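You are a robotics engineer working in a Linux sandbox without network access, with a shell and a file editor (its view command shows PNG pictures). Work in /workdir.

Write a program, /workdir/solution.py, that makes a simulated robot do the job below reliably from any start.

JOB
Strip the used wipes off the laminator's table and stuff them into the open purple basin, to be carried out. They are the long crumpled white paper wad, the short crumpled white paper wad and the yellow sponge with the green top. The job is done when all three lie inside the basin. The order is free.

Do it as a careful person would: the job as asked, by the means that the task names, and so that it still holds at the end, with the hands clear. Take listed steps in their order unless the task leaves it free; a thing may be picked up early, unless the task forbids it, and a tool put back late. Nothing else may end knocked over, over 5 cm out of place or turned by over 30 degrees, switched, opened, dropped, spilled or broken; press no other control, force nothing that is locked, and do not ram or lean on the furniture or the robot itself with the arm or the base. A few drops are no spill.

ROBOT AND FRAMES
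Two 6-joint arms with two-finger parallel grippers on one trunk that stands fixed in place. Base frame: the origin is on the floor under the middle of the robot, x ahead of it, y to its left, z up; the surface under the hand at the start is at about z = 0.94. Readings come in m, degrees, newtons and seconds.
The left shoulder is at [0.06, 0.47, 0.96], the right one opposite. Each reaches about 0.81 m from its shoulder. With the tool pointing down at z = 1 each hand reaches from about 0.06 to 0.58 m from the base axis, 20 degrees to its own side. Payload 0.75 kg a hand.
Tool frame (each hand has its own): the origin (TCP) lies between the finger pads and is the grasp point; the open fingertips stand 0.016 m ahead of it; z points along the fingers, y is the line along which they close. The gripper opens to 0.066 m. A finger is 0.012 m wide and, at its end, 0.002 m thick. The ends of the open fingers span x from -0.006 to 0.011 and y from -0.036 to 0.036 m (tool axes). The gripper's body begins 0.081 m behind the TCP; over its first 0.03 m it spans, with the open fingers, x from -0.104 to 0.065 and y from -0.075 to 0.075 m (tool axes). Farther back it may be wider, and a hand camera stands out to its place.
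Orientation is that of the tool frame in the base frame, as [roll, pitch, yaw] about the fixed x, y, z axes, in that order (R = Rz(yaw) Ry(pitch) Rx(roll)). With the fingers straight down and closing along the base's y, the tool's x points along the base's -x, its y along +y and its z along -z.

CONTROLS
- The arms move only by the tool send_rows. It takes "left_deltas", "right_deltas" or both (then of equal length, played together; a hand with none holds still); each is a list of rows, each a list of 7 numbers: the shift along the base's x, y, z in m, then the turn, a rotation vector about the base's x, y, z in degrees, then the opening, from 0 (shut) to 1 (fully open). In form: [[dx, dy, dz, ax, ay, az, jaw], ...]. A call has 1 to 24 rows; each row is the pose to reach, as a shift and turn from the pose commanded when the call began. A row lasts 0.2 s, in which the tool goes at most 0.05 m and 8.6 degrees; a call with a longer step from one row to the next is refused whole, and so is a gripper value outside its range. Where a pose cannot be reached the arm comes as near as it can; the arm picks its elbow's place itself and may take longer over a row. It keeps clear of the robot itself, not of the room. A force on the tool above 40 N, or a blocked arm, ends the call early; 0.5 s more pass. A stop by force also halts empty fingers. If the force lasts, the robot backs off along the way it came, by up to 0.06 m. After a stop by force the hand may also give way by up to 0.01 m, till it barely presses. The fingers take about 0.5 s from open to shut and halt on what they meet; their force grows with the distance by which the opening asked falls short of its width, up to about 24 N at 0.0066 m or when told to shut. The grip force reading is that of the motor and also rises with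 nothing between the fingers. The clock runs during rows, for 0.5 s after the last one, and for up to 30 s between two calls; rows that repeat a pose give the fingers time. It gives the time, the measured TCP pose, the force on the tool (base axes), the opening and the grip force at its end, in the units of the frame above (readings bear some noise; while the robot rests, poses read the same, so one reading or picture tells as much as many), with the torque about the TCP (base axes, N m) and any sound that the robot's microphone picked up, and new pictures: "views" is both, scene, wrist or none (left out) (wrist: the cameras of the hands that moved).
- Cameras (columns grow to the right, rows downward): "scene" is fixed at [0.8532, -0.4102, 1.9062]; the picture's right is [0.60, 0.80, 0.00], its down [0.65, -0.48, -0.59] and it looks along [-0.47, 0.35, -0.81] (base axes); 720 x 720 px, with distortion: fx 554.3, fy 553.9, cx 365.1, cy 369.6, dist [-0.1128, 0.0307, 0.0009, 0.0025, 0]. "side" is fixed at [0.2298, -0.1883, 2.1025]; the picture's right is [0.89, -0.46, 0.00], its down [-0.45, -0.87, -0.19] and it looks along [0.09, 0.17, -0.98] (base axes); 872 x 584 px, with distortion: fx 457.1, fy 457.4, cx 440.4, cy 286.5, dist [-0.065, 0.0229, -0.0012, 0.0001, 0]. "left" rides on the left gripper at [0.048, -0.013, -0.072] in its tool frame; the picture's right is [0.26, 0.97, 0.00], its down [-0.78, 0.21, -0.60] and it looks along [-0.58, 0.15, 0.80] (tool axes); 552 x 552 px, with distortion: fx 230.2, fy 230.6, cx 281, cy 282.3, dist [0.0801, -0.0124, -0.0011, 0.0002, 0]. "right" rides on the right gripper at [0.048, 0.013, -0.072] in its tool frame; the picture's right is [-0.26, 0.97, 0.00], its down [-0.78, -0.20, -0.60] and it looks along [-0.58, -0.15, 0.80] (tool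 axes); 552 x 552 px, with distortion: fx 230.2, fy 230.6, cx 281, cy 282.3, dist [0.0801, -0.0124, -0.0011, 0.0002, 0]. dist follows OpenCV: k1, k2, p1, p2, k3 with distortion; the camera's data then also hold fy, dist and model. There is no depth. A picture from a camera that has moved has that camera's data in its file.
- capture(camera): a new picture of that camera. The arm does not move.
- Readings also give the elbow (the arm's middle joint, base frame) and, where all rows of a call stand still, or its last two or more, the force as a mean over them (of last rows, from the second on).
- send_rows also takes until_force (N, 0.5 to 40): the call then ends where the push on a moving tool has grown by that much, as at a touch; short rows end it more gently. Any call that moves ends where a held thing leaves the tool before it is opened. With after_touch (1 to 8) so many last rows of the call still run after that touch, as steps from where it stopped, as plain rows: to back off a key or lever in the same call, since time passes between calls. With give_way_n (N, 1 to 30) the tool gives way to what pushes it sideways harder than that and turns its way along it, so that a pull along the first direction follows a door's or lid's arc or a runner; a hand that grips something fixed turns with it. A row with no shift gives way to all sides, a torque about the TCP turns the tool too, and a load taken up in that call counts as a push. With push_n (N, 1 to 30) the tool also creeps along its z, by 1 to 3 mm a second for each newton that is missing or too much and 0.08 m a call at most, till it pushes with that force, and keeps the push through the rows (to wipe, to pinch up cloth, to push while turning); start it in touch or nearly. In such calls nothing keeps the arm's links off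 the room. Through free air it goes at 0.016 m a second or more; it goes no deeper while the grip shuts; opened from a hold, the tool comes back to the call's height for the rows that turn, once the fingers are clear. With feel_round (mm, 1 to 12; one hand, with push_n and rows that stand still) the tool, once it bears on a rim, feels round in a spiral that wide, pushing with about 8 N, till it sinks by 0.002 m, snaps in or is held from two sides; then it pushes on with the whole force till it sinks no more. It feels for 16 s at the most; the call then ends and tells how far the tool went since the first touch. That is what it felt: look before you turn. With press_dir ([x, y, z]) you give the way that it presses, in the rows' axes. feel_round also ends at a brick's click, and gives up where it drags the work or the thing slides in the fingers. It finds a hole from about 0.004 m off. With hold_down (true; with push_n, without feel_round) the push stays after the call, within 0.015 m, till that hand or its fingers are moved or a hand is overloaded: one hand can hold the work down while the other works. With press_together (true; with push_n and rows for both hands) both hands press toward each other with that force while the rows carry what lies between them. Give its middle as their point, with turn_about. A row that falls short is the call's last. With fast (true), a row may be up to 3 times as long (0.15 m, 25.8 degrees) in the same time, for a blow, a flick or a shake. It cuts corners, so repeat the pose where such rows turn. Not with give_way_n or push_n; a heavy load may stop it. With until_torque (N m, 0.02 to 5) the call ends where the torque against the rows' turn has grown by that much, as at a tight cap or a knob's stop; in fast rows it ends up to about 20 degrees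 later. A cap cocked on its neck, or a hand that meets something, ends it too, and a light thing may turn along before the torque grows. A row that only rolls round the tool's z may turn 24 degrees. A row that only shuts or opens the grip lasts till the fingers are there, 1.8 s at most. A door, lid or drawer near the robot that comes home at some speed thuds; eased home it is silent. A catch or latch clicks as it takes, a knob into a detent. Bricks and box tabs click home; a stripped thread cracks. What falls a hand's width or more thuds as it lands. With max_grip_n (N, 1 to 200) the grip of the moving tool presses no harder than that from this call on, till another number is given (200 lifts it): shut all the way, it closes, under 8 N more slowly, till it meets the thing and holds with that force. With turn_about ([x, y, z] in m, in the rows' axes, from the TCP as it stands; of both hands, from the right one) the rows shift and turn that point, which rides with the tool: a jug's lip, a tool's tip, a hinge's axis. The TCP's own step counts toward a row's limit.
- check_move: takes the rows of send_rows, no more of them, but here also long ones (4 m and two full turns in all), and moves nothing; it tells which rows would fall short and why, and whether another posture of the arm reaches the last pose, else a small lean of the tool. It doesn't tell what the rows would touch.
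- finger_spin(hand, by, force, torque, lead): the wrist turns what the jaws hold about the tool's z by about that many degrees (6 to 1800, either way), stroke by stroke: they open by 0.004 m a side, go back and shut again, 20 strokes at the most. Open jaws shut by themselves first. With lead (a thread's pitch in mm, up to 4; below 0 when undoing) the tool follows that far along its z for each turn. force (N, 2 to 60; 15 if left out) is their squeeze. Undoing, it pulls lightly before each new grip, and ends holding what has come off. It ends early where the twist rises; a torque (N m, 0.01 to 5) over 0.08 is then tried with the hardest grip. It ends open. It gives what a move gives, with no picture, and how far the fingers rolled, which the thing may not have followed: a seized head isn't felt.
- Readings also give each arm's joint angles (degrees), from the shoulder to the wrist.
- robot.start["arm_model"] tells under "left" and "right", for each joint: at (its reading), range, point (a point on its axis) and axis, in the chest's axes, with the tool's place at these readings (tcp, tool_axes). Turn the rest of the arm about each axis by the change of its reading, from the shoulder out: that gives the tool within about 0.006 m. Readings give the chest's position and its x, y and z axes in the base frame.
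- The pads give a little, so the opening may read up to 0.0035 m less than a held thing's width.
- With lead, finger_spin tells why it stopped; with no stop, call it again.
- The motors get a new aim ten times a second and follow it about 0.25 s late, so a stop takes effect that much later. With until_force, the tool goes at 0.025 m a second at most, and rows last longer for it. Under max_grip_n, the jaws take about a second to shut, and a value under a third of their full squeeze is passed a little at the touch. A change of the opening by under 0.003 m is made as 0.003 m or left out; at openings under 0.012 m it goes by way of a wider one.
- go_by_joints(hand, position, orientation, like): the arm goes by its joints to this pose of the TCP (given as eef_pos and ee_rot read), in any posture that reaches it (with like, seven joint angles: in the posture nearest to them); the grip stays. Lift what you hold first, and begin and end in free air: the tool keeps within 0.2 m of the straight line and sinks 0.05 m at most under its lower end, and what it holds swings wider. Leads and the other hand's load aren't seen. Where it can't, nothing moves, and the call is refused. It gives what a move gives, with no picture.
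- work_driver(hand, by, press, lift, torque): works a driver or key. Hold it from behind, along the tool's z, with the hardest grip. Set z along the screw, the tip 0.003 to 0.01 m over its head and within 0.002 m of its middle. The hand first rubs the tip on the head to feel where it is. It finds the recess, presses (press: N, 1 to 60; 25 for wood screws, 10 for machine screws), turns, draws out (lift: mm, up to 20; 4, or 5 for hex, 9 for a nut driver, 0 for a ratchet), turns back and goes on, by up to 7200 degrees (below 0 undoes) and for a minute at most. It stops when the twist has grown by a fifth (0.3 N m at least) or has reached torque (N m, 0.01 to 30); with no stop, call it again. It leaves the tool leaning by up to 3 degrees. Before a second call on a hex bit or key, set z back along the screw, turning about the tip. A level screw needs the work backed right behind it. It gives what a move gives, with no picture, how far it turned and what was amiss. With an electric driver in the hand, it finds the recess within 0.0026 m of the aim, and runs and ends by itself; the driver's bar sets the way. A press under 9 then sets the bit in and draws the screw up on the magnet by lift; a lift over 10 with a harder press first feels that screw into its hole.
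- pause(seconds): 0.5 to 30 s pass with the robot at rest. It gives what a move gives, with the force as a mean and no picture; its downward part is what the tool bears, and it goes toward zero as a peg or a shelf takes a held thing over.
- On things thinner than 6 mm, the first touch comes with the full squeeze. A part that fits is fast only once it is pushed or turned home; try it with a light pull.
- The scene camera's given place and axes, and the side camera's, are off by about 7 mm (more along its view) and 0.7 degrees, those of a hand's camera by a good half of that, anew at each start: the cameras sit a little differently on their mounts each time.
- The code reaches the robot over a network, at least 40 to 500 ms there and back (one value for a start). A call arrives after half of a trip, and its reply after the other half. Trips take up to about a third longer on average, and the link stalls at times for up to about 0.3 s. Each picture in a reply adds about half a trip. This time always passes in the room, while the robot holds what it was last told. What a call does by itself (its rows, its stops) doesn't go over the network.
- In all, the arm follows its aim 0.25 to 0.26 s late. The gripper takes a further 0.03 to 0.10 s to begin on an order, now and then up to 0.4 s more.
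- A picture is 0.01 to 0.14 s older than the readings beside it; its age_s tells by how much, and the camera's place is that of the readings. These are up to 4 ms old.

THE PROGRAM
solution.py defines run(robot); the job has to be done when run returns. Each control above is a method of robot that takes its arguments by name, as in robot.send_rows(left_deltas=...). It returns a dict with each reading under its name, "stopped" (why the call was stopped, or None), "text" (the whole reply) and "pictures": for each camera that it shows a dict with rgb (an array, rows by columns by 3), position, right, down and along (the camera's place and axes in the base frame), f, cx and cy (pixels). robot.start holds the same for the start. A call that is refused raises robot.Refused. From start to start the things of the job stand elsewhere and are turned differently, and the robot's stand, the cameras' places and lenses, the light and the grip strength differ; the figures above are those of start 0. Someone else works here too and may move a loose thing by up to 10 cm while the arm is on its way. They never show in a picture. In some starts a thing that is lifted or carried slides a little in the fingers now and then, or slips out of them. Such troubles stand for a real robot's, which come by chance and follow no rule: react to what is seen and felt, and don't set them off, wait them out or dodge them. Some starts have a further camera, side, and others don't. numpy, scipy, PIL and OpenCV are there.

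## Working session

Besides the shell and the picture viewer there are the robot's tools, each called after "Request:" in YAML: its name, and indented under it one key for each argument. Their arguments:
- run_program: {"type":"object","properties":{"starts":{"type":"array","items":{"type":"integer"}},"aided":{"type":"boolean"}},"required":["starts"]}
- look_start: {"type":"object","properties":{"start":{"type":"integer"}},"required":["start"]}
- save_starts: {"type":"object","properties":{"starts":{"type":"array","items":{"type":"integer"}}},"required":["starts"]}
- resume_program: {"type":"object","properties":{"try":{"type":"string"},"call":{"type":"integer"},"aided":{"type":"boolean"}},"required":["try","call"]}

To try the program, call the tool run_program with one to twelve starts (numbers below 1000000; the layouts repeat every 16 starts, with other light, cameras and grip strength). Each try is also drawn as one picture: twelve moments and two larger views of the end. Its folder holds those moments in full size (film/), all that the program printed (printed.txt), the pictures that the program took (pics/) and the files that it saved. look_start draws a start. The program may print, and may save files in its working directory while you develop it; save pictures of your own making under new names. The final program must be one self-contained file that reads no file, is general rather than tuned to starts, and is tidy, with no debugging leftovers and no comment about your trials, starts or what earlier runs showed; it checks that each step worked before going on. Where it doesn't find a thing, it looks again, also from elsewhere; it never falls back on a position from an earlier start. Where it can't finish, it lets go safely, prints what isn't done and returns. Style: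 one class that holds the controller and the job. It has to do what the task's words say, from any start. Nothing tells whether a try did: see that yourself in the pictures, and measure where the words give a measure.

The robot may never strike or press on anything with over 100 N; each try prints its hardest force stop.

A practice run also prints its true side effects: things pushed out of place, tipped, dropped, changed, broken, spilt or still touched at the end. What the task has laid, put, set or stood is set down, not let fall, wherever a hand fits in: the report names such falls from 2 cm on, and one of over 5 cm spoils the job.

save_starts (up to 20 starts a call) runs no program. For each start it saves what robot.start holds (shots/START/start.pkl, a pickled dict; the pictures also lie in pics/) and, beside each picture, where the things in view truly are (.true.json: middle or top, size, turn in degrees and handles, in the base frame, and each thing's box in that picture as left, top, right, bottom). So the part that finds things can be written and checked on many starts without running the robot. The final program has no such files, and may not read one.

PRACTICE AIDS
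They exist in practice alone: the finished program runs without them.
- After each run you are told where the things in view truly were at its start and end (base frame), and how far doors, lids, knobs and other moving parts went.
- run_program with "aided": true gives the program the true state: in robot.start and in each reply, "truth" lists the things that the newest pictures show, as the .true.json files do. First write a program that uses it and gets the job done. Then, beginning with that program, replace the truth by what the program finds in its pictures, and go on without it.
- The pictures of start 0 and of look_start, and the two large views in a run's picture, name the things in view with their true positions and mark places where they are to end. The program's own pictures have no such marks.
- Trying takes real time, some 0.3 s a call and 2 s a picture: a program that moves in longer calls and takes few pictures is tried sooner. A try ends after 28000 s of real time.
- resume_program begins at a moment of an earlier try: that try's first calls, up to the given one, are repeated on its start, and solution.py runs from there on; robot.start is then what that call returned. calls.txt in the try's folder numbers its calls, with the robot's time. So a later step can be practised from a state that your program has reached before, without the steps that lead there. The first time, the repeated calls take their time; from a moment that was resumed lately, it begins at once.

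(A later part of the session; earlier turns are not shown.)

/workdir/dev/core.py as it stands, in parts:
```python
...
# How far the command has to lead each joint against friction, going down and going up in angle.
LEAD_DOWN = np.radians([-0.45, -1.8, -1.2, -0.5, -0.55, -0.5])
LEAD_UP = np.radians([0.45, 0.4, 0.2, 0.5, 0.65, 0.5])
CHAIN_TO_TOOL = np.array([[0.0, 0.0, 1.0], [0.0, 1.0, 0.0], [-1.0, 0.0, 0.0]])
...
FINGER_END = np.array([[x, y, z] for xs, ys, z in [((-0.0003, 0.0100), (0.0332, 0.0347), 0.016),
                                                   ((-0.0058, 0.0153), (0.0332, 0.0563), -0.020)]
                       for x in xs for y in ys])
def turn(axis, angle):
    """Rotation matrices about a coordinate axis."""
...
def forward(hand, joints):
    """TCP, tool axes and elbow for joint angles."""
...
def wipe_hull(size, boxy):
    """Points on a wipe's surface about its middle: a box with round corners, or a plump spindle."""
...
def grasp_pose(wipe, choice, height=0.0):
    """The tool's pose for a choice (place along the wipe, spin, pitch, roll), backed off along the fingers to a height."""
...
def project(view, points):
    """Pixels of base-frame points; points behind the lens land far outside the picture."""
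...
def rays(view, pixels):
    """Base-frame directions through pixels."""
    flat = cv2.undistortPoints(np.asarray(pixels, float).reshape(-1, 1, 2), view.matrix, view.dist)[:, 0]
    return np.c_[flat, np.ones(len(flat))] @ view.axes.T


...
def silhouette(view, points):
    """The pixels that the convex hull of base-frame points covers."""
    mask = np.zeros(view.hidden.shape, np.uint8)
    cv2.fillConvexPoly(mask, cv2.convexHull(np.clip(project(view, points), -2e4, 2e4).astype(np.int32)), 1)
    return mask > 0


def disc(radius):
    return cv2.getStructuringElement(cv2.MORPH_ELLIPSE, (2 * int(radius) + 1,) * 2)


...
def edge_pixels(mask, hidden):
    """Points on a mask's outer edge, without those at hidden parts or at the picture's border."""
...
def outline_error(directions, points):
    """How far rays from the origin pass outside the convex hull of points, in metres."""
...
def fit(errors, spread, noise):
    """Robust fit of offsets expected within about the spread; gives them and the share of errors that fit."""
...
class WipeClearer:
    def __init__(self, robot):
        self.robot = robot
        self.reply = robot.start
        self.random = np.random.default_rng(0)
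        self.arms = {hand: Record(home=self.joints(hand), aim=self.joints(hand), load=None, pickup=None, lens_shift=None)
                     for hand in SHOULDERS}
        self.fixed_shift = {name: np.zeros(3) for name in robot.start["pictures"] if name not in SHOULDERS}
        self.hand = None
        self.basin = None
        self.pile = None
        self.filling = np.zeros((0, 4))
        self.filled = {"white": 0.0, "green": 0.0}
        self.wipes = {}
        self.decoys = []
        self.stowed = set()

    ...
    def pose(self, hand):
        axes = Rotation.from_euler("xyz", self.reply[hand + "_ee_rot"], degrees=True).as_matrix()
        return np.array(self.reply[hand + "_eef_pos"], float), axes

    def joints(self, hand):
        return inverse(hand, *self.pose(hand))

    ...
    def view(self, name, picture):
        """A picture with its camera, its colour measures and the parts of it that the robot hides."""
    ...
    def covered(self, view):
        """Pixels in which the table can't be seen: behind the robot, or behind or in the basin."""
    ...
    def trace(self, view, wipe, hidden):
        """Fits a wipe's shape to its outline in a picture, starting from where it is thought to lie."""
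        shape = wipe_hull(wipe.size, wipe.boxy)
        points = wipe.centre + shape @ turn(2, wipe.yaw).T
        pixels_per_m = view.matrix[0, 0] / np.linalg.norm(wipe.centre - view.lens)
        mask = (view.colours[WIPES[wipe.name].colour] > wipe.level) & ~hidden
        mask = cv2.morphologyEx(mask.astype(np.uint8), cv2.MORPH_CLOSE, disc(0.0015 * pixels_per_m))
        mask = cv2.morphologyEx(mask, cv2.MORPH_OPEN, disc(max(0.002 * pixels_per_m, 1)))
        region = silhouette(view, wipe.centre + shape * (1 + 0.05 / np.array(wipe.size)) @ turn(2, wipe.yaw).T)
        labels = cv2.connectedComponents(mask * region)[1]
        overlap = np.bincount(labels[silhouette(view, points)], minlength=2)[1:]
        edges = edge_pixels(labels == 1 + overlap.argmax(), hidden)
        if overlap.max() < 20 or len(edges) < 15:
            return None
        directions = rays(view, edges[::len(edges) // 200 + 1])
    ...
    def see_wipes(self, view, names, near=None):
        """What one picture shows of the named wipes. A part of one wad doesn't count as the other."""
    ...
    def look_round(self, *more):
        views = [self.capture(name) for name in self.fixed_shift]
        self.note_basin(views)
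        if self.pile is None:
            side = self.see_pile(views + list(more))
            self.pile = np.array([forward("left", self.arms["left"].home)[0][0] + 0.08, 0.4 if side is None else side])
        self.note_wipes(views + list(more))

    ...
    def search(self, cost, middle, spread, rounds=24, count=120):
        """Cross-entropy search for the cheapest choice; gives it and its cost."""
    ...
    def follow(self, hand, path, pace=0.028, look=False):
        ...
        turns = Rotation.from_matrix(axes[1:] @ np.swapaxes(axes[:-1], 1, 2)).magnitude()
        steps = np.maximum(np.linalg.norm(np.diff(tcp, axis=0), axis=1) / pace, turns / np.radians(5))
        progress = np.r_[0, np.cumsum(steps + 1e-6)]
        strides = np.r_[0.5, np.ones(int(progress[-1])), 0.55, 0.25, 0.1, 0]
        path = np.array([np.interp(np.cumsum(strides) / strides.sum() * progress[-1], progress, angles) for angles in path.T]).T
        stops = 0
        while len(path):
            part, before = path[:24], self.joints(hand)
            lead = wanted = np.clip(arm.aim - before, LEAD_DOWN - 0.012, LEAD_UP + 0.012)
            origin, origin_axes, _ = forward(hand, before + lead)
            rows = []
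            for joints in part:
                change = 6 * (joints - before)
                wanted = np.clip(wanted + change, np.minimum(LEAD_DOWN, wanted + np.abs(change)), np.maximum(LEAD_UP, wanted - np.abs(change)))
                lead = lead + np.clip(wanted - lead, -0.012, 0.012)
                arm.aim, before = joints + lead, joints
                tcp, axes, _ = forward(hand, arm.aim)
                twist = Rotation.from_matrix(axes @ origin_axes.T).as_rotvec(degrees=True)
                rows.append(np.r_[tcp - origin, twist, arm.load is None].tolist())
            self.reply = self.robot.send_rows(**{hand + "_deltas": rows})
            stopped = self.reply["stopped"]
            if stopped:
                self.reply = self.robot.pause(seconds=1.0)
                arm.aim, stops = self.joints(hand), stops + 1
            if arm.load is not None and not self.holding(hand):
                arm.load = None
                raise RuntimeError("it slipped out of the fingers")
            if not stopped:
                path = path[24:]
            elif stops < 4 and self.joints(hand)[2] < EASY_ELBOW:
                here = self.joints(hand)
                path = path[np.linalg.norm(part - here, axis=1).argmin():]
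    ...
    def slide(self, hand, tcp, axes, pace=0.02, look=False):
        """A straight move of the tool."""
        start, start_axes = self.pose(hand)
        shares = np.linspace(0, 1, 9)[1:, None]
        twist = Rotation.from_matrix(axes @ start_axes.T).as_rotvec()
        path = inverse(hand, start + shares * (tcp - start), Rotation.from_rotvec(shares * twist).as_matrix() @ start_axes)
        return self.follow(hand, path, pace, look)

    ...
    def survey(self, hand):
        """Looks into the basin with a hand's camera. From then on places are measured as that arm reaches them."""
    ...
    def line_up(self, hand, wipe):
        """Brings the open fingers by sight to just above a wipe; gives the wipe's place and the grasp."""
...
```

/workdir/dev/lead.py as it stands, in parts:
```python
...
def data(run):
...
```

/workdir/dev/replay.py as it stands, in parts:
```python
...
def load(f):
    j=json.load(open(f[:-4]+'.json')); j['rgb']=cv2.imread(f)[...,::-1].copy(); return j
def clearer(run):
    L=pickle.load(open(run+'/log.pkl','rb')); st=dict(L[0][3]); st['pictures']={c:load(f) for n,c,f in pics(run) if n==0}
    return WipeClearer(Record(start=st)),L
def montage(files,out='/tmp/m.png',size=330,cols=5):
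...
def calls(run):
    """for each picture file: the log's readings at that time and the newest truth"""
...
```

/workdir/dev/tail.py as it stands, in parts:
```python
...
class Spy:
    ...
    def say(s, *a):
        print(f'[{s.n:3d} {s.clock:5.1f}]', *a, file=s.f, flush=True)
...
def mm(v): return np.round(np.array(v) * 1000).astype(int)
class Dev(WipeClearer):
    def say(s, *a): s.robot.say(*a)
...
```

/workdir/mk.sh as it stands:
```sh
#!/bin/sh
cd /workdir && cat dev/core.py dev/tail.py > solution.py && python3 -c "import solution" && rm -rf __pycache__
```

View /tmp/m.png

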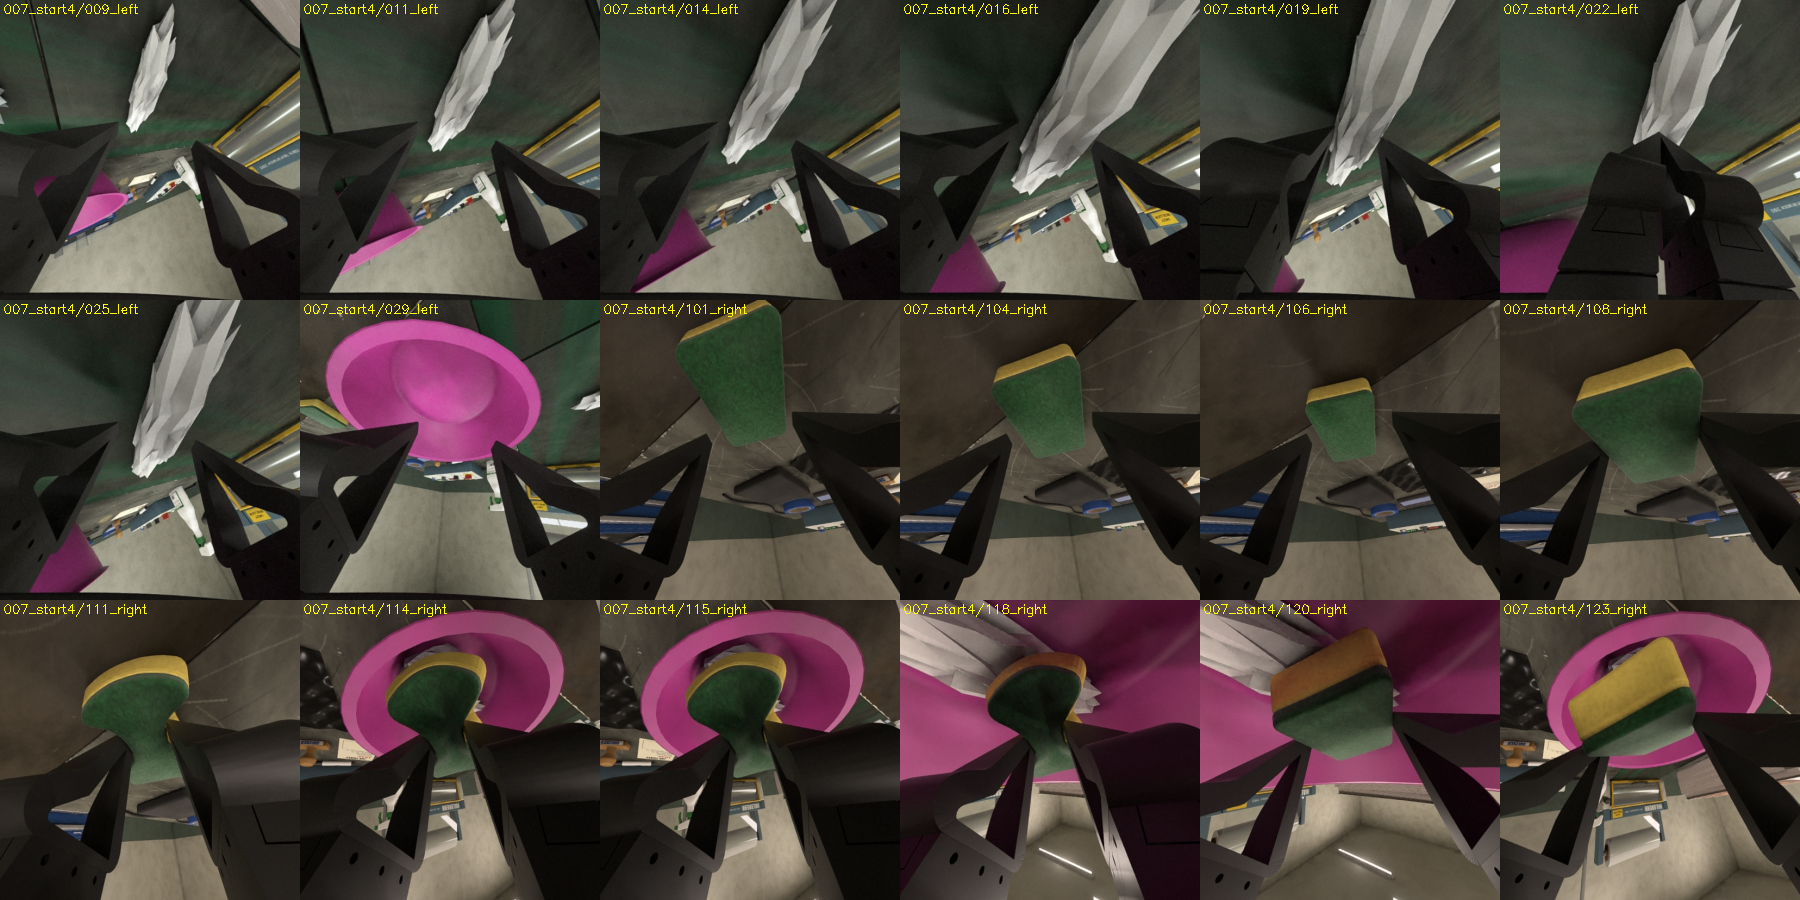

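```bash
cd /workdir && python3 - <<'EOF'
import sys; sys.path.insert(0,'dev')
from lead import *
D=[d for r in('runs/007_start5','runs/007_start3') for d in data(r) if np.abs(d.path[-1]-d.path[0]).max()>1e-4 and np.allclose(d.path[-1],d.path[-2],atol=2e-3)]
for j in range(6):
    up=[np.degrees(d.cmd-d.q)[j] for d in D if np.degrees(d.path[-1]-d.path[max(0,len(d.path)-6)])[j]>1.5]
    dn=[np.degrees(d.cmd-d.q)[j] for d in D if np.degrees(d.path[-1]-d.path[max(0,len(d.path)-6)])[j]<-1.5]
    print(j,'up',len(up),np.percentile(up,[10,50,90]),'down',len(dn),np.percentile(dn,[10,50,90]))
EOF
grep -h -E "sight|jaws 0|before jaws|gate|lens|basin (left|right)" runs/007_start[53]/dbg.txt | cut -c1-170 | awk '!/basin (left|right)/ || !s[$4]++'
python3 - <<'EOF'
import sys; sys.path.insert(0,'/workdir/dev')
from replay import *
import core
w,L=clearer('runs/007_start4'); C=calls('runs/007_start4'); ims=[]
for n in (77,79,81,83,85):
    c=[c for c in C if c.n==n][0]; h=c.cam
    w.reply=c.reply; w.basin=np.array([0.534,-0.005,0.936]); w.pile=np.array([.38,.51]); w.arms[h].lens_shift=np.array([-2.2,1,-1.3])/1000
    v=w.view(h,load(c.file)); f=w.see_wipes(v,['sponge'],np.array([.423,-.383]))[0]
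    im=load(c.file)['rgb'][...,::-1].copy(); m=(v.colours['green']>f.level)&~w.covered(v); im[m]=im[m]//2+[120,0,0]
    lean=Rotation.from_rotvec([*f.lean,0]).as_matrix(); v.axes=lean@v.axes; v.lens=v.tcp+lean@(v.lens-v.tcp)
    cv2.drawContours(im,cv2.findContours(silhouette(v,f.centre+wipe_hull(f.size,True)@turn(2,f.yaw).T).astype(np.uint8),0,1)[0],-1,(0,255,255),1); ims.append(im[:400,100:500]); print(f.level,f.size)
montage(ims,size=380)
EOF
```

```text
0 up 11 [-0.01  0.13  0.25] down 11 [-0.24 -0.05  0.12]
1 up 31 [0.08 0.39 0.8 ] down 26 [-2.5  -1.85 -0.58]
2 up 24 [-0.54 -0.13  0.28] down 12 [-1.62 -0.89 -0.76]
3 up 6 [-0.39 -0.1   0.22] down 6 [-0.19 -0.09  0.32]
4 up 23 [0.1  0.43 0.75] down 22 [-0.37  0.03  0.31]
5 up 8 [-0.18  0.18  0.26] down 10 [-0.38 -0.21  0.17]
[  4   7.5] lens left [ 7.9  1.1 -7.4]
[  5   7.5] basin left [ 0.482 -0.051  0.938] lean [-1.1  2.6] w 1.50 err [-3  2 -2]
[  7  12.2] sight long wad [0.661 0.298 0.96 ] 112 c1.05 sh0.92 w0.054 lean [-0. -0.] err [ 5 -3 -2] -3 in tool [  6  -5 181]
[  9  14.6] sight long wad [0.659 0.294 0.96 ] 112 c0.91 sh0.91 w0.054 lean [-0. -0.] err [ 3 -7 -2] -3 in tool [ -9  -1 107]
[ 11  16.6] sight long wad [0.66 0.29 0.96] 112 c0.83 sh0.90 w0.054 lean [-0. -0.] err [  4 -11  -2] -3 in tool [-10  -4  71]
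[ 13  19.8] before jaws long wad true [0.656, 0.301, 0.962] yaw 115.0 tilt 0 [0.94, 0.985] in tool [2 2 5] model  basin [0.485, -0.053] -90.0
[ 14  21.6] jaws 0 0.0433 8.7
[ 19  28.8] gate long wad true [0.383, 0.066, 1.146] yaw 129.0 tilt 9 [1.117, 1.175] in tool [ 1 -1  6] model [-6 -1 12] basin [0.485, -0.053] -90.0
[ 21  34.6] before jaws long wad true [0.502, -0.044, 0.988] yaw 113.0 tilt 14 [0.941, 1.036] in tool [2 2 7] model  basin [0.485, -0.053] -90.0
[ 30  47.8] sight short wad [0.418 0.252 0.959] 149 c1.36 sh0.99 w0.06 lean [-0. -0.] err [ 4  8 -2] 1 in tool [  6   4 166]
[ 32  50.2] sight short wad [0.415 0.25  0.959] 150 c1.34 sh0.99 w0.06 lean [-0. -0.] err [ 1  6 -2] 2 in tool [-4 -3 95]
[ 34  52.1] sight short wad [0.414 0.249 0.959] 151 c1.25 sh0.98 w0.06 lean [-0. -0.] err [ 0  5 -2] 3 in tool [-5 -1 57]
[ 36  55.0] before jaws short wad true [0.415, 0.246, 0.961] yaw -31.0 tilt 0 [0.94, 0.982] in tool [-10  -1   5] model  basin [0.485, -0.053] -90.0
[ 37  56.7] jaws 0 0.0514 10.4
[ 42  62.8] gate short wad true [0.385, 0.055, 1.153] yaw -52.0 tilt 15 [1.117, 1.189] in tool [-7 -3  9] model [-7  1  6] basin [0.485, -0.053] -90.0
[ 44  68.8] before jaws short wad true [0.459, -0.124, 1.007] yaw -58.0 tilt 33 [0.954, 1.06] in tool [-9  1  9] model  basin [0.485, -0.053] -90.0
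[ 54  87.3] lens right [ 0.8 -3.4 -3.8]
[ 57  91.5] sight sponge [ 0.343 -0.35   0.97 ] 33 c0.67 sh1.00 w0.06 lean [ 1.7 -4.4] err [ 2  9 14] 2 in tool [-15  14 153]
[ 59  93.7] sight sponge [ 0.34  -0.352  0.964] 33 c0.67 sh1.00 w0.06 lean [ 1.8 -3.5] err [-1  7  8] 2 in tool [  4   0 106]
[ 61  95.9] sight sponge [ 0.337 -0.358  0.961] 32 c0.53 sh1.00 w0.06 lean [ 0.5 -2.4] err [-4  1  5] 1 in tool [ 5 -6 52]
[ 63  97.7] sight sponge [ 0.337 -0.358  0.961] 32 c0.51 sh1.00 w0.06 lean [ 0.4 -2.7] err [-4  1  5] 1 in tool [-2  3 56]
[ 65  99.5] sight sponge [ 0.337 -0.358  0.961] 32 c0.51 sh1.00 w0.06 lean [ 0.2 -2.8] err [-4  1  5] 1 in tool [-1 -2 54]
[ 67 102.3] before jaws sponge true [0.344, -0.357, 0.96] yaw -147.52880770915152 tilt None None in tool [-7 -6 15] model  basin [0.485, -0.053] -90.0
[ 68 105.3] jaws 0 0.0226 11.7
[ 73 111.5] gate sponge true [0.388, -0.146, 1.146] yaw -135.0 tilt None None in tool [-8 -4 22] model [-1 -2 11] basin [0.485, -0.053] -90.0
[ 75 117.0] before jaws sponge true [0.456, -0.031, 1.001] yaw -135.50702906091476 tilt None None in tool [-10  -2  18] model  basin [0.485, -0.053] -90.0
[  4   7.5] lens left [-0.1 -0.1  1.1]
[  7  12.4] sight long wad [0.756 0.339 0.956] 17 c1.09 sh0.94 w0.054 lean [ 0. -0.] err [ 6  9 -6] 1 in tool [-18  24 240]
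[  9  15.0] sight long wad [0.756 0.335 0.956] 17 c1.09 sh0.89 w0.054 lean [ 0. -0.] err [ 6  5 -6] 1 in tool [-19  -1 146]
[ 11  17.3] sight long wad [0.76  0.334 0.956] 16 c0.74 sh0.87 w0.054 lean [ 0. -0.] err [10  4 -6] 0 in tool [-25  -1  99]
[ 13  20.8] before jaws long wad true [0.751, 0.332, 0.962] yaw -164.0 tilt 0 [0.94, 0.985] in tool [-22   0  18] model  basin [0.535, -0.053] -90.0
[ 14  22.7] jaws 0 0.0418 8.9
[ 19  30.7] gate long wad true [0.418, 0.069, 1.164] yaw 128.0 tilt 14 [1.114, 1.213] in tool [-27  -6  16] model [-23  -2  28] basin [0.535, -0.053] -90.0
[ 21  35.9] before jaws long wad true [0.528, -0.058, 1.045] yaw 147.0 tilt 20 [1.011, 1.078] in tool [-28  -4  16] model  basin [0.535, -0.053] -90.0
[ 30  51.0] sight short wad [0.385 0.195 0.955] 193 c1.31 sh0.90 w0.06 lean [-0.  0.] err [ 5 12 -6] 4 in tool [ -4  12 155]
[ 32  53.4] sight short wad [0.384 0.193 0.955] 193 c1.35 sh0.90 w0.06 lean [-0.  0.] err [ 4 10 -6] 4 in tool [-5 -2 94]
[ 34  55.4] sight short wad [0.384 0.191 0.955] 192 c1.23 sh0.98 w0.06 lean [-0.  0.] err [ 4  8 -6] 3 in tool [-2 -3 55]
[ 36  58.4] before jaws short wad true [0.38, 0.185, 0.961] yaw 10.0 tilt 0 [0.94, 0.982] in tool [-3 -5 -1] model  basin [0.535, -0.053] -90.0
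[ 37  60.1] jaws 0 0.0497 8.1
[ 42  67.0] gate short wad true [0.421, 0.077, 1.161] yaw -50.0 tilt 13 [1.127, 1.196] in tool [-9 -4 -3] model [-5  0  6] basin [0.535, -0.053] -90.0
[ 44  73.3] before jaws short wad true [0.576, -0.049, 1.019] yaw -65.0 tilt 57 [0.952, 1.086] in tool [-8 -1  1] model  basin [0.535, -0.053] -90.0
[ 54  92.9] lens right [ 5.5 -1.9 -3.4]
[ 57  97.4] sight sponge [ 0.481 -0.4    0.968] 3 c0.66 sh1.00 w0.06 lean [-0.9 -5.2] err [ 4 -1 12] 1 in tool [-16  23 150]
[ 59  99.7] sight sponge [ 0.478 -0.397  0.963] 3 c0.65 sh1.00 w0.06 lean [ 0.6 -4.5] err [1 2 7] 1 in tool [  0  -2 102]
[ 61 101.9] sight sponge [ 0.474 -0.399  0.96 ] 2 c0.50 sh1.00 w0.06 lean [-0.9 -2.9] err [-3  0  4] 1 in tool [ 2  1 51]
[ 63 104.8] before jaws sponge true [0.477, -0.399, 0.956] yaw -178.09084756700364 tilt None None in tool [-5  1 14] model  basin [0.535, -0.053] -90.0
[ 64 107.9] jaws 0 0.029 12.0
[ 69 114.6] gate sponge true [0.429, -0.138, 1.146] yaw -138.0664855011259 tilt None None in tool [-4  0 19] model [-3  1  9] basin [0.535, -0.053] -90.0
[ 71 120.0] before jaws sponge true [0.52, -0.067, 1.005] yaw -140.01311375503585 tilt None None in tool [-6  1 15] model  basin [0.535, -0.053] -90.0
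0.4720705 (0.09, 0.06, 0.032)
0.46815252 (0.09, 0.06, 0.032)
0.45487395 (0.09, 0.06, 0.032)
0.41086364 (0.09, 0.032, 0.06)
0.41819572 (0.09, 0.06, 0.032)
```

View /tmp/m.png

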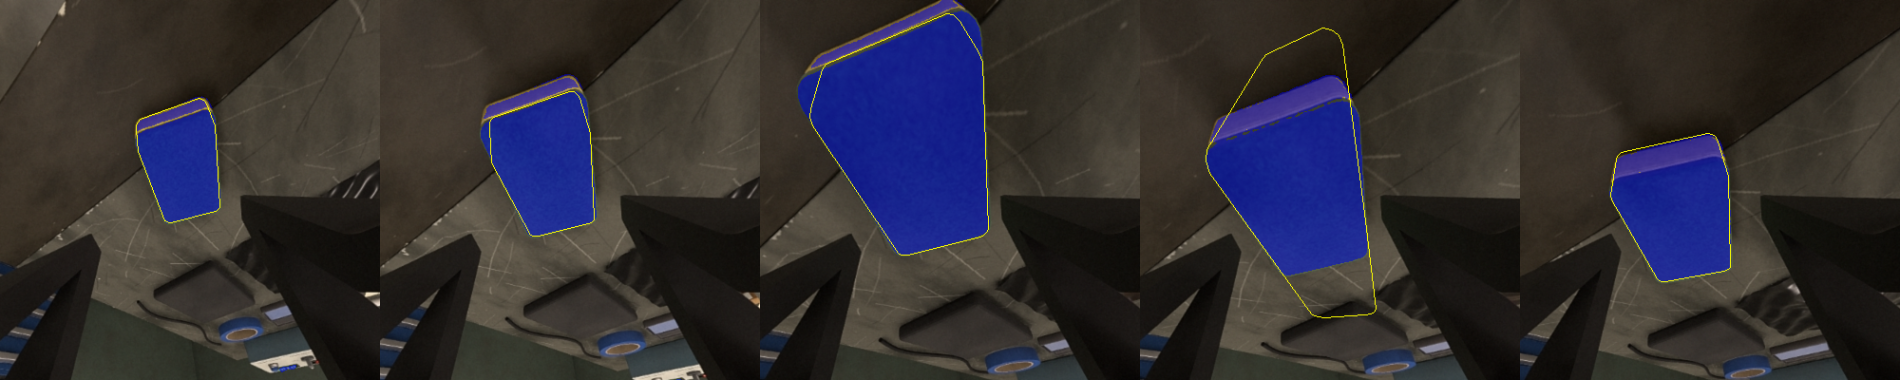

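```bash
cd /workdir && python3 - <<'EOF'
s=open('dev/core.py').read()
def rep(a,b):
    global s
    assert s.count(a)==1,(s.count(a),a); s=s.replace(a,b)
rep('''disc(0.0015 * pixels_per_m))''','''disc((0.003 if wipe.boxy else 0.0015) * pixels_per_m))''')
rep('''LEAD_DOWN = np.radians([-0.45, -1.8, -1.2, -0.5, -0.55, -0.5])
LEAD_UP = np.radians([0.45, 0.4, 0.2, 0.5, 0.65, 0.5])''','''LEAD_DOWN = np.radians([-0.2, -1.8, -1.0, -0.2, -0.1, -0.25])
LEAD_UP = np.radians([0.2, 0.4, -0.1, 0.2, 0.5, 0.25])''')
rep('''            lead = wanted = np.clip(arm.aim - before, LEAD_DOWN - 0.012, LEAD_UP + 0.012)
''','''            lead = wanted = arm.lead + 0.4 * (arm.goal - before)
''')
rep('''                arm.aim, before = joints + lead, joints
                tcp, axes, _ = forward(hand, arm.aim)
''','''                arm.goal, arm.lead, before = joints, lead, joints
                tcp, axes, _ = forward(hand, joints + lead)
''')
rep('arm.aim, stops = self.joints(hand), stops + 1','arm.goal, arm.lead, stops = self.joints(hand), np.zeros(6), stops + 1')
rep('aim=self.joints(hand), load=None','goal=self.joints(hand), lead=np.zeros(6), load=None')
open('dev/core.py','w').write(s)
EOF
cat dev/core.py dev/tail.py > solution.py; cat >> solution.py <<'EOF'
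VERBOSE = False
def _work(s):
    s.look_round()
    for h, n in (('left', 'short wad'), ('left', 'long wad'), ('right', 'sponge')):
        s.name = n
        if s.hand != h: s.survey(h)
        w, c = s.line_up(h, s.wipes[n]); s.slide(h, *grasp_pose(w, c, 0.01), pace=.008)
        tips = np.r_[FINGER_END[:4], FINGER_END[:4] * [1, -1, 1]]; Z = []; F = []
        for i in range(8):
            s.reply = s.robot.send_rows(**{h + '_deltas': [[0, 0, -.002, 0, 0, 0, 1], [0, 0, -.004, 0, 0, 0, 1]]})
            p, R = s.pose(h); Z.append((p + tips @ R.T)[:, 2].min() - .94); F.append(s.reply[h + '_wrist_force'][2])
            if i > 2 and Z[-3] - Z[-1] < .0025: break
        s.say('TOUCH', h, n, 'basin z', mm(s.basin[2] - .94), 'wipe z', mm(w.centre[2] - w.size[2] / 2 - .94), 'tips', mm(Z), F)
        s.reply = s.robot.send_rows(**{h + '_deltas': [[0, 0, .002 * i, 0, 0, 0, 1], [0, 0, .004 * i, 0, 0, 0, 1]]})
        s.slide(h, *grasp_pose(w, c, 0.06))
Dev.work = _work
EOF
```

```text
(no output)
```

Request:
run_program:
  starts: [1,4,5,9]
  aided: true

```text
start 1: the program ran to its end; ended at 84 s after 55 calls; force stops 0; side effects: none; picture: runs/008_start1/film.png
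truly, at the start (base frame, m): crumpled paper wad middle [0.428, 0.223, 0.961], turned 119.0 degrees; purple plastic basin middle [0.495, -0.046, 1.003], turned -89.0 degrees; crumpled paper wad middle [0.628, 0.328, 0.962], turned 158.0 degrees; sponge middle [0.419, -0.362, 0.956]; paper slip middle [0.409, 0.588, 0.94], its own corners [[0.404, 0.608, 0.94], [0.404, 0.568, 0.94], [0.415, 0.568, 0.94], [0.415, 0.608, 0.94]], 100% lying open; emergency stop middle [0.432, 0.749, 0.969], slid to 0.0 (shut 0.0, open 0.007); red stop button middle [0.493, 0.759, 0.955], slid to -0.0 (shut 0.0, open 0.005); speed knob middle [0.436, 0.816, 0.95], turned to 0.0 degrees (shut -135.0, open 135.0); black foam pad middle [0.675, -0.54, 0.951]; flattened black plastic bag middle [0.672, -0.35, 0.943], its own corners [[0.557, -0.267, 0.94], [0.587, -0.46, 0.948], [0.788, -0.433, 0.94], [0.758, -0.24, 0.948]], 97% lying open; green start button middle [0.493, 0.816, 0.955], slid to -0.0 (shut 0.0, open 0.005)
truly, at the end (base frame, m): crumpled paper wad middle [0.428, 0.223, 0.961], turned 120.0 degrees; purple plastic basin middle [0.495, -0.046, 1.003], turned -89.0 degrees; crumpled paper wad middle [0.628, 0.328, 0.962], turned 158.0 degrees; sponge middle [0.415, -0.372, 0.973]; paper slip middle [0.409, 0.588, 0.94], its own corners [[0.404, 0.608, 0.94], [0.404, 0.568, 0.94], [0.415, 0.568, 0.94], [0.415, 0.608, 0.94]], 100% lying open; flattened black plastic bag middle [0.672, -0.35, 0.943], its own corners [[0.557, -0.267, 0.94], [0.587, -0.46, 0.948], [0.788, -0.433, 0.94], [0.758, -0.24, 0.948]], 97% lying open; black foam pad middle [0.675, -0.54, 0.951]; emergency stop middle [0.432, 0.749, 0.969], slid to 0.0 (shut 0.0, open 0.007); red stop button middle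 [0.493, 0.759, 0.955], slid to -0.0 (shut 0.0, open 0.005); speed knob middle [0.436, 0.816, 0.95], turned to 0.0 degrees (shut -135.0, open 135.0)
truly, parts that move: emergency stop slides from 0 (shut) to 7 (open) mm: 0 at the start, 0 to 0 on the way, 0 at the end; red stop button slides from 0 (shut) to 5 (open) mm: -0 at the start, -0 to -0 on the way, -0 at the end; speed knob turns from -135 (shut) to 135 (open) degrees: 0 at the start, 0 to 0 on the way, 0 at the end; green start button slides from 0 (shut) to 5 (open) mm: -0 at the start, -0 to -0 on the way, -0 at the end

start 4: the program ran to its end; ended at 95 s after 55 calls; force stops 0; side effects: none; picture: runs/008_start4/film.png
truly, at the start (base frame, m): crumpled paper wad middle [0.461, 0.337, 0.961], turned 125.0 degrees; purple plastic basin middle [0.535, -0.003, 1.003], turned -90.0 degrees; crumpled paper wad middle [0.703, 0.357, 0.962], turned -92.0 degrees; sponge middle [0.423, -0.383, 0.956]; paper slip middle [0.409, 0.638, 0.94], its own corners [[0.404, 0.658, 0.94], [0.404, 0.618, 0.94], [0.415, 0.618, 0.94], [0.415, 0.658, 0.94]], 100% lying open; emergency stop middle [0.432, 0.799, 0.969], slid to 0.0 (shut 0.0, open 0.007); black foam pad middle [0.675, -0.49, 0.951]
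truly, at the end (base frame, m): crumpled paper wad middle [0.457, 0.333, 0.961], turned 127.0 degrees; purple plastic basin middle [0.535, -0.003, 1.003], turned -90.0 degrees; crumpled paper wad middle [0.7, 0.357, 0.962], turned -91.0 degrees; sponge middle [0.41, -0.393, 0.956]; flattened black plastic bag middle [0.672, -0.3, 0.943], its own corners [[0.557, -0.217, 0.94], [0.587, -0.41, 0.948], [0.788, -0.383, 0.94], [0.758, -0.19, 0.948]], 97% lying open; paper slip middle [0.409, 0.638, 0.94], its own corners [[0.404, 0.658, 0.94], [0.404, 0.618, 0.94], [0.415, 0.618, 0.94], [0.415, 0.658, 0.94]], 100% lying open; black foam pad middle [0.675, -0.49, 0.951]
truly, parts that move: emergency stop slides from 0 (shut) to 7 (open) mm: 0 at the start, 0 to 0 on the way, 0 at the end; conveyor belt slides from -3 (shut) to 3 (open) mm: 0 at the start, 0 to 0 on the way, 0 at the end

start 5: the program ran to its end; ended at 82 s after 56 calls; force stops 0; side effects: none; picture: runs/008_start5/film.png
truly, at the start (base frame, m): crumpled paper wad middle [0.38, 0.183, 0.961], turned 9.0 degrees; purple plastic basin middle [0.535, -0.053, 1.003], turned -90.0 degrees; crumpled paper wad middle [0.75, 0.33, 0.962], turned -164.0 degrees; sponge middle [0.477, -0.399, 0.956]; paper slip middle [0.409, 0.588, 0.94], its own corners [[0.404, 0.608, 0.94], [0.404, 0.568, 0.94], [0.415, 0.568, 0.94], [0.415, 0.608, 0.94]], 100% lying open; speed knob middle [0.436, 0.816, 0.95], turned to 0.0 degrees (shut -135.0, open 135.0); black foam pad middle [0.675, -0.54, 0.951]; flattened black plastic bag middle [0.672, -0.35, 0.943], its own corners [[0.557, -0.267, 0.94], [0.587, -0.46, 0.948], [0.788, -0.433, 0.94], [0.758, -0.24, 0.948]], 97% lying open
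truly, at the end (base frame, m): crumpled paper wad middle [0.379, 0.188, 0.961], turned 10.0 degrees; purple plastic basin middle [0.535, -0.053, 1.003], turned -90.0 degrees; crumpled paper wad middle [0.75, 0.33, 0.962], turned -164.0 degrees; sponge middle [0.471, -0.412, 0.956]; flattened black plastic bag middle [0.672, -0.35, 0.943], its own corners [[0.557, -0.267, 0.94], [0.587, -0.46, 0.948], [0.788, -0.433, 0.94], [0.758, -0.24, 0.948]], 97% lying open; paper slip middle [0.409, 0.588, 0.94], its own corners [[0.404, 0.608, 0.94], [0.404, 0.568, 0.94], [0.415, 0.568, 0.94], [0.415, 0.608, 0.94]], 100% lying open; black foam pad middle [0.675, -0.54, 0.951]; rubber stamp middle [0.85, -0.32, 0.977], turned -80.0 degrees; ink pad middle [0.9, -0.425, 0.948], turned -90.0 degrees; black cord middle [0.8, -0.659, 0.943]
truly, parts that move: speed knob turns from -135 (shut) to 135 (open) degrees: 0 at the start, 0 to 0 on the way, 0 at the end; conveyor belt slides from -3 (shut) to 3 (open) mm: 0 at the start, 0 to 0 on the way, 0 at the end

start 9: the program ran to its end; ended at 91 s after 53 calls; force stops 0; side effects: none; picture: runs/008_start9/film.png
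truly, at the start (base frame, m): crumpled paper wad middle [0.385, 0.221, 0.961], turned 45.0 degrees; purple plastic basin middle [0.485, -0.053, 1.003], turned -90.0 degrees; crumpled paper wad middle [0.572, 0.343, 0.962], turned -40.0 degrees; sponge middle [0.374, -0.353, 0.956]; paper slip middle [0.359, 0.588, 0.94], its own corners [[0.354, 0.608, 0.94], [0.354, 0.568, 0.94], [0.365, 0.568, 0.94], [0.365, 0.608, 0.94]], 100% lying open; emergency stop middle [0.382, 0.749, 0.969], slid to 0.0 (shut 0.0, open 0.007); black foam pad middle [0.625, -0.54, 0.951]; flattened black plastic bag middle [0.622, -0.35, 0.943], its own corners [[0.507, -0.267, 0.94], [0.537, -0.46, 0.948], [0.738, -0.433, 0.94], [0.708, -0.24, 0.948]], 97% lying open; speed knob middle [0.386, 0.816, 0.95], turned to 0.0 degrees (shut -135.0, open 135.0); printed sheet middle [0.678, 0.637, 1.161], its own corners [[0.425, 0.83, 1.162], [0.412, 0.461, 1.161], [0.931, 0.443, 1.161], [0.944, 0.812, 1.162]], 100% lying open; printed sheet middle [0.676, 0.648, 1.162], its own corners [[0.421, 0.84, 1.163], [0.411, 0.47, 1.162], [0.931, 0.456, 1.162], [0.941, 0.826, 1.163]], 100% lying open; printed sheet middle [0.68, 0.64, 1.161], its own corners [[0.429, 0.837, 1.161], [0.412, 0.467, 1.16], [0.931, 0.444, 1.16], [0.948, 0.814, 1.161]], 100% lying open; printed sheet middle [0.677, 0.648, 1.161], its own corners [[0.421, 0.839, 1.161], [0.413, 0.469, 1.16], [0.933, 0.458, 1.16], [0.941, 0.828, 1.161]], 100% lying open; printed sheet middle [0.68, 0.642, 1.162], its own corners [[0.421, 0.829, 1.163], [0.419, 0.459, 1.162], [0.939, 0.456, 1.162], [0.941, 0.826, 1.163]], 100% lying open; stack of printed sheets middle [0.678, 0.648, 1.144], turned -91.0 degrees; printed sheet middle [0.686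, 0.645, 1.162], its own corners [[0.436, 0.844, 1.162], [0.417, 0.474, 1.161], [0.936, 0.447, 1.161], [0.955, 0.817, 1.162]], 100% lying open
truly, at the end (base frame, m): crumpled paper wad middle [0.382, 0.223, 0.961], turned 45.0 degrees; purple plastic basin middle [0.485, -0.053, 1.003], turned -90.0 degrees; crumpled paper wad middle [0.572, 0.343, 0.962], turned -40.0 degrees; sponge middle [0.366, -0.362, 0.956]; flattened black plastic bag middle [0.622, -0.35, 0.943], its own corners [[0.507, -0.267, 0.94], [0.537, -0.46, 0.948], [0.738, -0.433, 0.94], [0.708, -0.24, 0.948]], 97% lying open; black foam pad middle [0.625, -0.54, 0.951]; printed sheet middle [0.678, 0.637, 1.161], its own corners [[0.425, 0.83, 1.162], [0.412, 0.461, 1.161], [0.931, 0.443, 1.161], [0.944, 0.812, 1.162]], 100% lying open; printed sheet middle [0.676, 0.648, 1.162], its own corners [[0.421, 0.84, 1.163], [0.411, 0.47, 1.162], [0.931, 0.456, 1.162], [0.941, 0.826, 1.163]], 100% lying open; printed sheet middle [0.68, 0.64, 1.161], its own corners [[0.429, 0.837, 1.161], [0.412, 0.467, 1.16], [0.931, 0.444, 1.16], [0.948, 0.814, 1.161]], 100% lying open; printed sheet middle [0.68, 0.642, 1.162], its own corners [[0.421, 0.829, 1.163], [0.419, 0.459, 1.162], [0.939, 0.456, 1.162], [0.941, 0.826, 1.163]], 100% lying open; stack of printed sheets middle [0.678, 0.648, 1.144], turned -91.0 degrees; printed sheet middle [0.686, 0.645, 1.162], its own corners [[0.436, 0.844, 1.162], [0.417, 0.474, 1.161], [0.936, 0.447, 1.161], [0.955, 0.817, 1.162]], 100% lying open; waste paper pad middle [0.649, 0.608, 0.942], turned -91.0 degrees; waste paper pad middle [0.672, 0.606, 0.966], turned -91.0 degrees; stack of printed sheets middle [0.706, 0.644, 1.113], turned -90.0 degrees; rubber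 stamp middle [0.8, -0.32, 0.977], turned -80.0 degrees
truly, parts that move: emergency stop slides from 0 (shut) to 7 (open) mm: 0 at the start, 0 to 0 on the way, 0 at the end; speed knob turns from -135 (shut) to 135 (open) degrees: 0 at the start, 0 to 0 on the way, 0 at the end
```

```bash
cd /workdir && grep -h -E "TOUCH|lens|basin (left|right)|sight sponge|Error" runs/008_start*/dbg.txt | cut -c1-200
```

```text
[  4   7.3] lens left [ 0.7  1.2 -4.2]
[  5   7.3] basin left [ 0.497 -0.039  0.935] lean [-2.7  1.7] w 1.50 err [ 2  7 -5]
[ 17  24.7] TOUCH left short wad basin z -5 wipe z -5 tips [ 6  3 -1 -3 -3] [6.7, 6.1, 7.3, 13.1, 17.0]
[ 33  47.0] TOUCH left long wad basin z -5 wipe z -5 tips [13  8  4  1 -2 -2 -3] [6.4, 6.4, 6.2, 5.9, 10.1, 15.2, 17.2]
[ 38  59.5] lens right [-2.5  1.4  2.5]
[ 39  59.5] basin right [ 0.494 -0.053  0.94 ] lean [-0.8 -1.5] w 1.12 err [-1 -7  0]
[ 41  65.0] sight sponge [ 0.418 -0.363  0.966] 150 c0.72 sh1.00 w0.06 lean [-2.  -3.7] err [-1 -1 10] -2 in tool [ -4   2 161]
[ 43  67.6] sight sponge [ 0.417 -0.361  0.963] 149 c0.66 sh1.00 w0.06 lean [-2.  -3.7] err [-2  1  7] -2 in tool [ -1   0 102]
[ 45  70.0] sight sponge [ 0.415 -0.36   0.96 ] 149 c0.53 sh1.00 w0.06 lean [-2.3 -2.7] err [-4  2  4] -2 in tool [ 1  0 52]
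[ 53  80.2] TOUCH right sponge basin z 0 wipe z 4 tips [16 13  8  3  0 -1 -1] [8.8, 9.9, 7.0, 7.0, 9.8, 20.2, 25.6]
[  4   7.7] lens left [ 7.1 -4.3 -6.5]
[  5   7.7] basin left [0.537 0.009 0.934] lean [ 0.6 -2.7] w 1.50 err [ 2 12 -6]
[ 16  26.7] TOUCH left short wad basin z -6 wipe z -6 tips [7 2 1 1] [7.5, 7.7, 15.9, 20.0]
[ 33  53.6] TOUCH left long wad basin z -6 wipe z -6 tips [ 9  9  4  0 -2 -2] [3.9, 7.7, 6.9, 6.0, 7.9, 15.7]
[ 38  67.9] lens right [-2.   1.  -1.5]
[ 39  67.9] basin right [ 0.534 -0.005  0.936] lean [2.1 1.3] w 1.50 err [-1 -2 -4]
[ 41  73.9] sight sponge [ 0.431 -0.392  0.97 ] 158 c0.70 sh1.00 w0.06 lean [-1.1 -3.1] err [ 8 -9 14] -1 in tool [-11   6 161]
[ 43  77.0] sight sponge [ 0.426 -0.386  0.965] 158 c0.69 sh1.00 w0.06 lean [ 0.  -2.1] err [ 3 -3  9] -0 in tool [  6   3 100]
[ 45  79.8] sight sponge [ 0.422 -0.382  0.962] 159 c0.51 sh1.00 w0.06 lean [ 0.2 -0.9] err [-1  1  6] 0 in tool [ 3  1 51]
[ 53  91.6] TOUCH right sponge basin z -4 wipe z 6 tips [18 14 10  6  2  2  2] [7.2, 7.6, 7.3, 7.4, 9.9, 19.2, 27.2]
[  4   7.0] lens left [-0.1 -0.   1. ]
[  5   7.0] basin left [ 0.537 -0.044  0.934] lean [-1.5 -0.1] w 1.50 err [ 2  9 -6]
[ 16  23.2] TOUCH left short wad basin z -6 wipe z -6 tips [6 2 1 1] [6.2, 7.3, 13.8, 22.4]
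[ 33  46.4] TOUCH left long wad basin z -6 wipe z -6 tips [ 8  6  3 -1 -1 -1] [2.0, 5.7, 6.2, 6.9, 8.5, 10.9]
[ 39  60.5] lens right [ 5.6 -2.  -3.4]
[ 40  60.5] basin right [ 0.53  -0.055  0.939] lean [ 0.3 -0.4] w 1.40 err [-5 -2 -1]
[ 42  65.0] sight sponge [ 0.483 -0.397  0.968] 3 c0.70 sh1.00 w0.06 lean [-0.  -5.5] err [ 6  2 12] 1 in tool [-10  15 162]
[ 44  67.4] sight sponge [ 0.479 -0.397  0.963] 3 c0.66 sh1.00 w0.06 lean [ 0.6 -4.6] err [2 2 7] 1 in tool [  3  -2 102]
[ 46  69.6] sight sponge [ 0.474 -0.399  0.959] 2 c0.51 sh1.00 w0.06 lean [-0.9 -3.2] err [-3  0  3] 0 in tool [ 3  1 51]
[ 54  79.1] TOUCH right sponge basin z -1 wipe z 3 tips [14 11  6  2  0 -1 -1] [5.8, 6.3, 6.3, 6.8, 12.1, 18.3, 22.1]
[  4   7.5] lens left [ 1.3 -1.3  1.7]
[  5   7.5] basin left [ 0.478 -0.049  0.936] lean [ 0.5 -1.7] w 1.50 err [-7  4 -4]
[ 16  27.2] TOUCH left short wad basin z -4 wipe z -4 tips [8 4 3 3] [6.8, 6.8, 15.1, 22.9]
[ 30  51.2] TOUCH left long wad basin z -4 wipe z -4 tips [8 4 1 0 0] [5.9, 7.0, 8.3, 16.9, 20.2]
[ 35  64.2] lens right [-1.2 -3.1  9.3]
[ 36  64.2] basin right [ 0.487 -0.061  0.941] lean [-2.  -0.3] w 1.50 err [ 2 -8  1]
[ 38  69.1] sight sponge [ 0.382 -0.349  0.967] 56 c0.74 sh1.00 w0.06 lean [ 3.9 -2.6] err [ 8  4 11] -5 in tool [ -5  -3 161]
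[ 40  72.0] sight sponge [ 0.377 -0.351  0.963] 56 c0.70 sh1.00 w0.06 lean [ 3.4 -1.8] err [3 2 7] -5 in tool [  3   4 101]
[ 42  74.7] sight sponge [ 0.372 -0.356  0.96 ] 56 c0.54 sh1.00 w0.06 lean [ 1.5 -1. ] err [-2 -3  4] -5 in tool [ 5  1 50]
[ 44  77.0] sight sponge [ 0.373 -0.356  0.96 ] 56 c0.53 sh1.00 w0.06 lean [ 2.  -0.8] err [-1 -3  4] -5 in tool [-2  1 54]
[ 51  87.2] TOUCH right sponge basin z 1 wipe z 4 tips [13 10  6  2  0  0] [8.0, 8.1, 8.2, 7.6, 16.5, 26.4]
```

```bash
cd /workdir && python3 - <<'EOF'
import sys,re; sys.path.insert(0,'/workdir/dev')
from replay import *
for run in sorted(glob.glob('runs/008*'))+['runs/007_start3']:
    w,L=clearer(run); C={c.n:c for c in calls(run)}; txt=open(run+'/dbg.txt').read()
    w.arms['right'].lens_shift=np.array(re.search(r'lens right \[(.*)\]',txt).group(1).split(),float)/1000
    w.basin=np.array([.5,0,.94]); w.pile=np.array([.38,.5])
    for m in list(re.finditer(r'\[ *(\d+) .*sight sponge \[(.*?)\]',txt))[:3]:
        c=C[int(m.group(1))]; w.reply=c.reply; v=w.view('right',load(c.file)); f=w.see_wipes(v,['sponge'],np.array(m.group(2).split(),float))[0]
        hid=w.covered(v); mask=(v.colours['green']>f.level)&~hid; mask=cv2.morphologyEx(mask.astype(np.uint8),cv2.MORPH_CLOSE,disc(4)); mask=cv2.morphologyEx(mask,cv2.MORPH_OPEN,disc(3))
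        lab=cv2.connectedComponents(mask)[1]; u=project(v,f.centre).astype(int); e=edge_pixels(lab==lab[u[1],u[0]],hid); d=rays(v,e)
        def err(x):
            lean=Rotation.from_rotvec([x[3],x[4],0]).as_matrix(); sh=wipe_hull(np.array([.09,.06,.032])+x[5:8],True)
            return outline_error(d@lean.T,np.r_[f.centre[:2]+x[:2],.956]+sh@turn(2,f.yaw+x[2]).T-v.tcp-lean@(v.lens-v.tcp))
        x,sh=fit(err,[.03,.03,.3,.05,.05,.01,.01,.002],.0005); print(run[-7:],'dist',round(np.linalg.norm(f.centre-v.lens),3),'dsize',x[5:]*1000,'lean',np.degrees(x[3:5]).round(1),round(sh,2),'level',round(float(f.level),2))
EOF
```

```text
_start1 dist 0.236 dsize [1.912 3.317 2.644] lean [-1.5 -2.3] 0.9 level 0.5
_start1 dist 0.178 dsize [1.543 2.871 2.162] lean [-1.5 -2.2] 0.97 level 0.49
_start1 dist 0.131 dsize [2.243 2.789 0.109] lean [-1.9 -1.6] 1.0 level 0.43
_start4 dist 0.241 dsize [ 3.729  4.37  -1.3  ] lean [-0.3  0.1] 0.93 level 0.48
_start4 dist 0.179 dsize [ 4.008  4.415 -1.394] lean [1.  0.3] 0.95 level 0.48
_start4 dist 0.132 dsize [ 4.839  4.24  -0.343] lean [1.3 0.2] 1.0 level 0.43
_start5 dist 0.246 dsize [0.222 3.157 0.817] lean [-0.2 -1.4] 0.99 level 0.5
_start5 dist 0.185 dsize [ 1.963  3.159 -0.705] lean [ 0.  -1.9] 1.0 level 0.48
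_start5 dist 0.136 dsize [ 4.877  3.366 -2.171] lean [-1.3 -2.1] 1.0 level 0.42
_start9 dist 0.23 dsize [1.396 3.518 0.293] lean [ 0.9 -0.7] 0.98 level 0.51
_start9 dist 0.17 dsize [ 2.531  3.517 -0.671] lean [ 1.1 -0.6] 0.99 level 0.5
_start9 dist 0.12 dsize [ 4.078  3.847 -1.869] lean [ 0.7 -0.4] 1.0 level 0.43
_start3 dist 0.238 dsize [2.156 3.817 0.495] lean [-0.7 -1.9] 0.99 level 0.49
_start3 dist 0.187 dsize [ 2.313  3.615 -0.198] lean [-0.2 -1.5] 0.99 level 0.49
_start3 dist 0.136 dsize [ 3.96   3.894 -1.689] lean [-0.9 -1.3] 0.99 level 0.42
```

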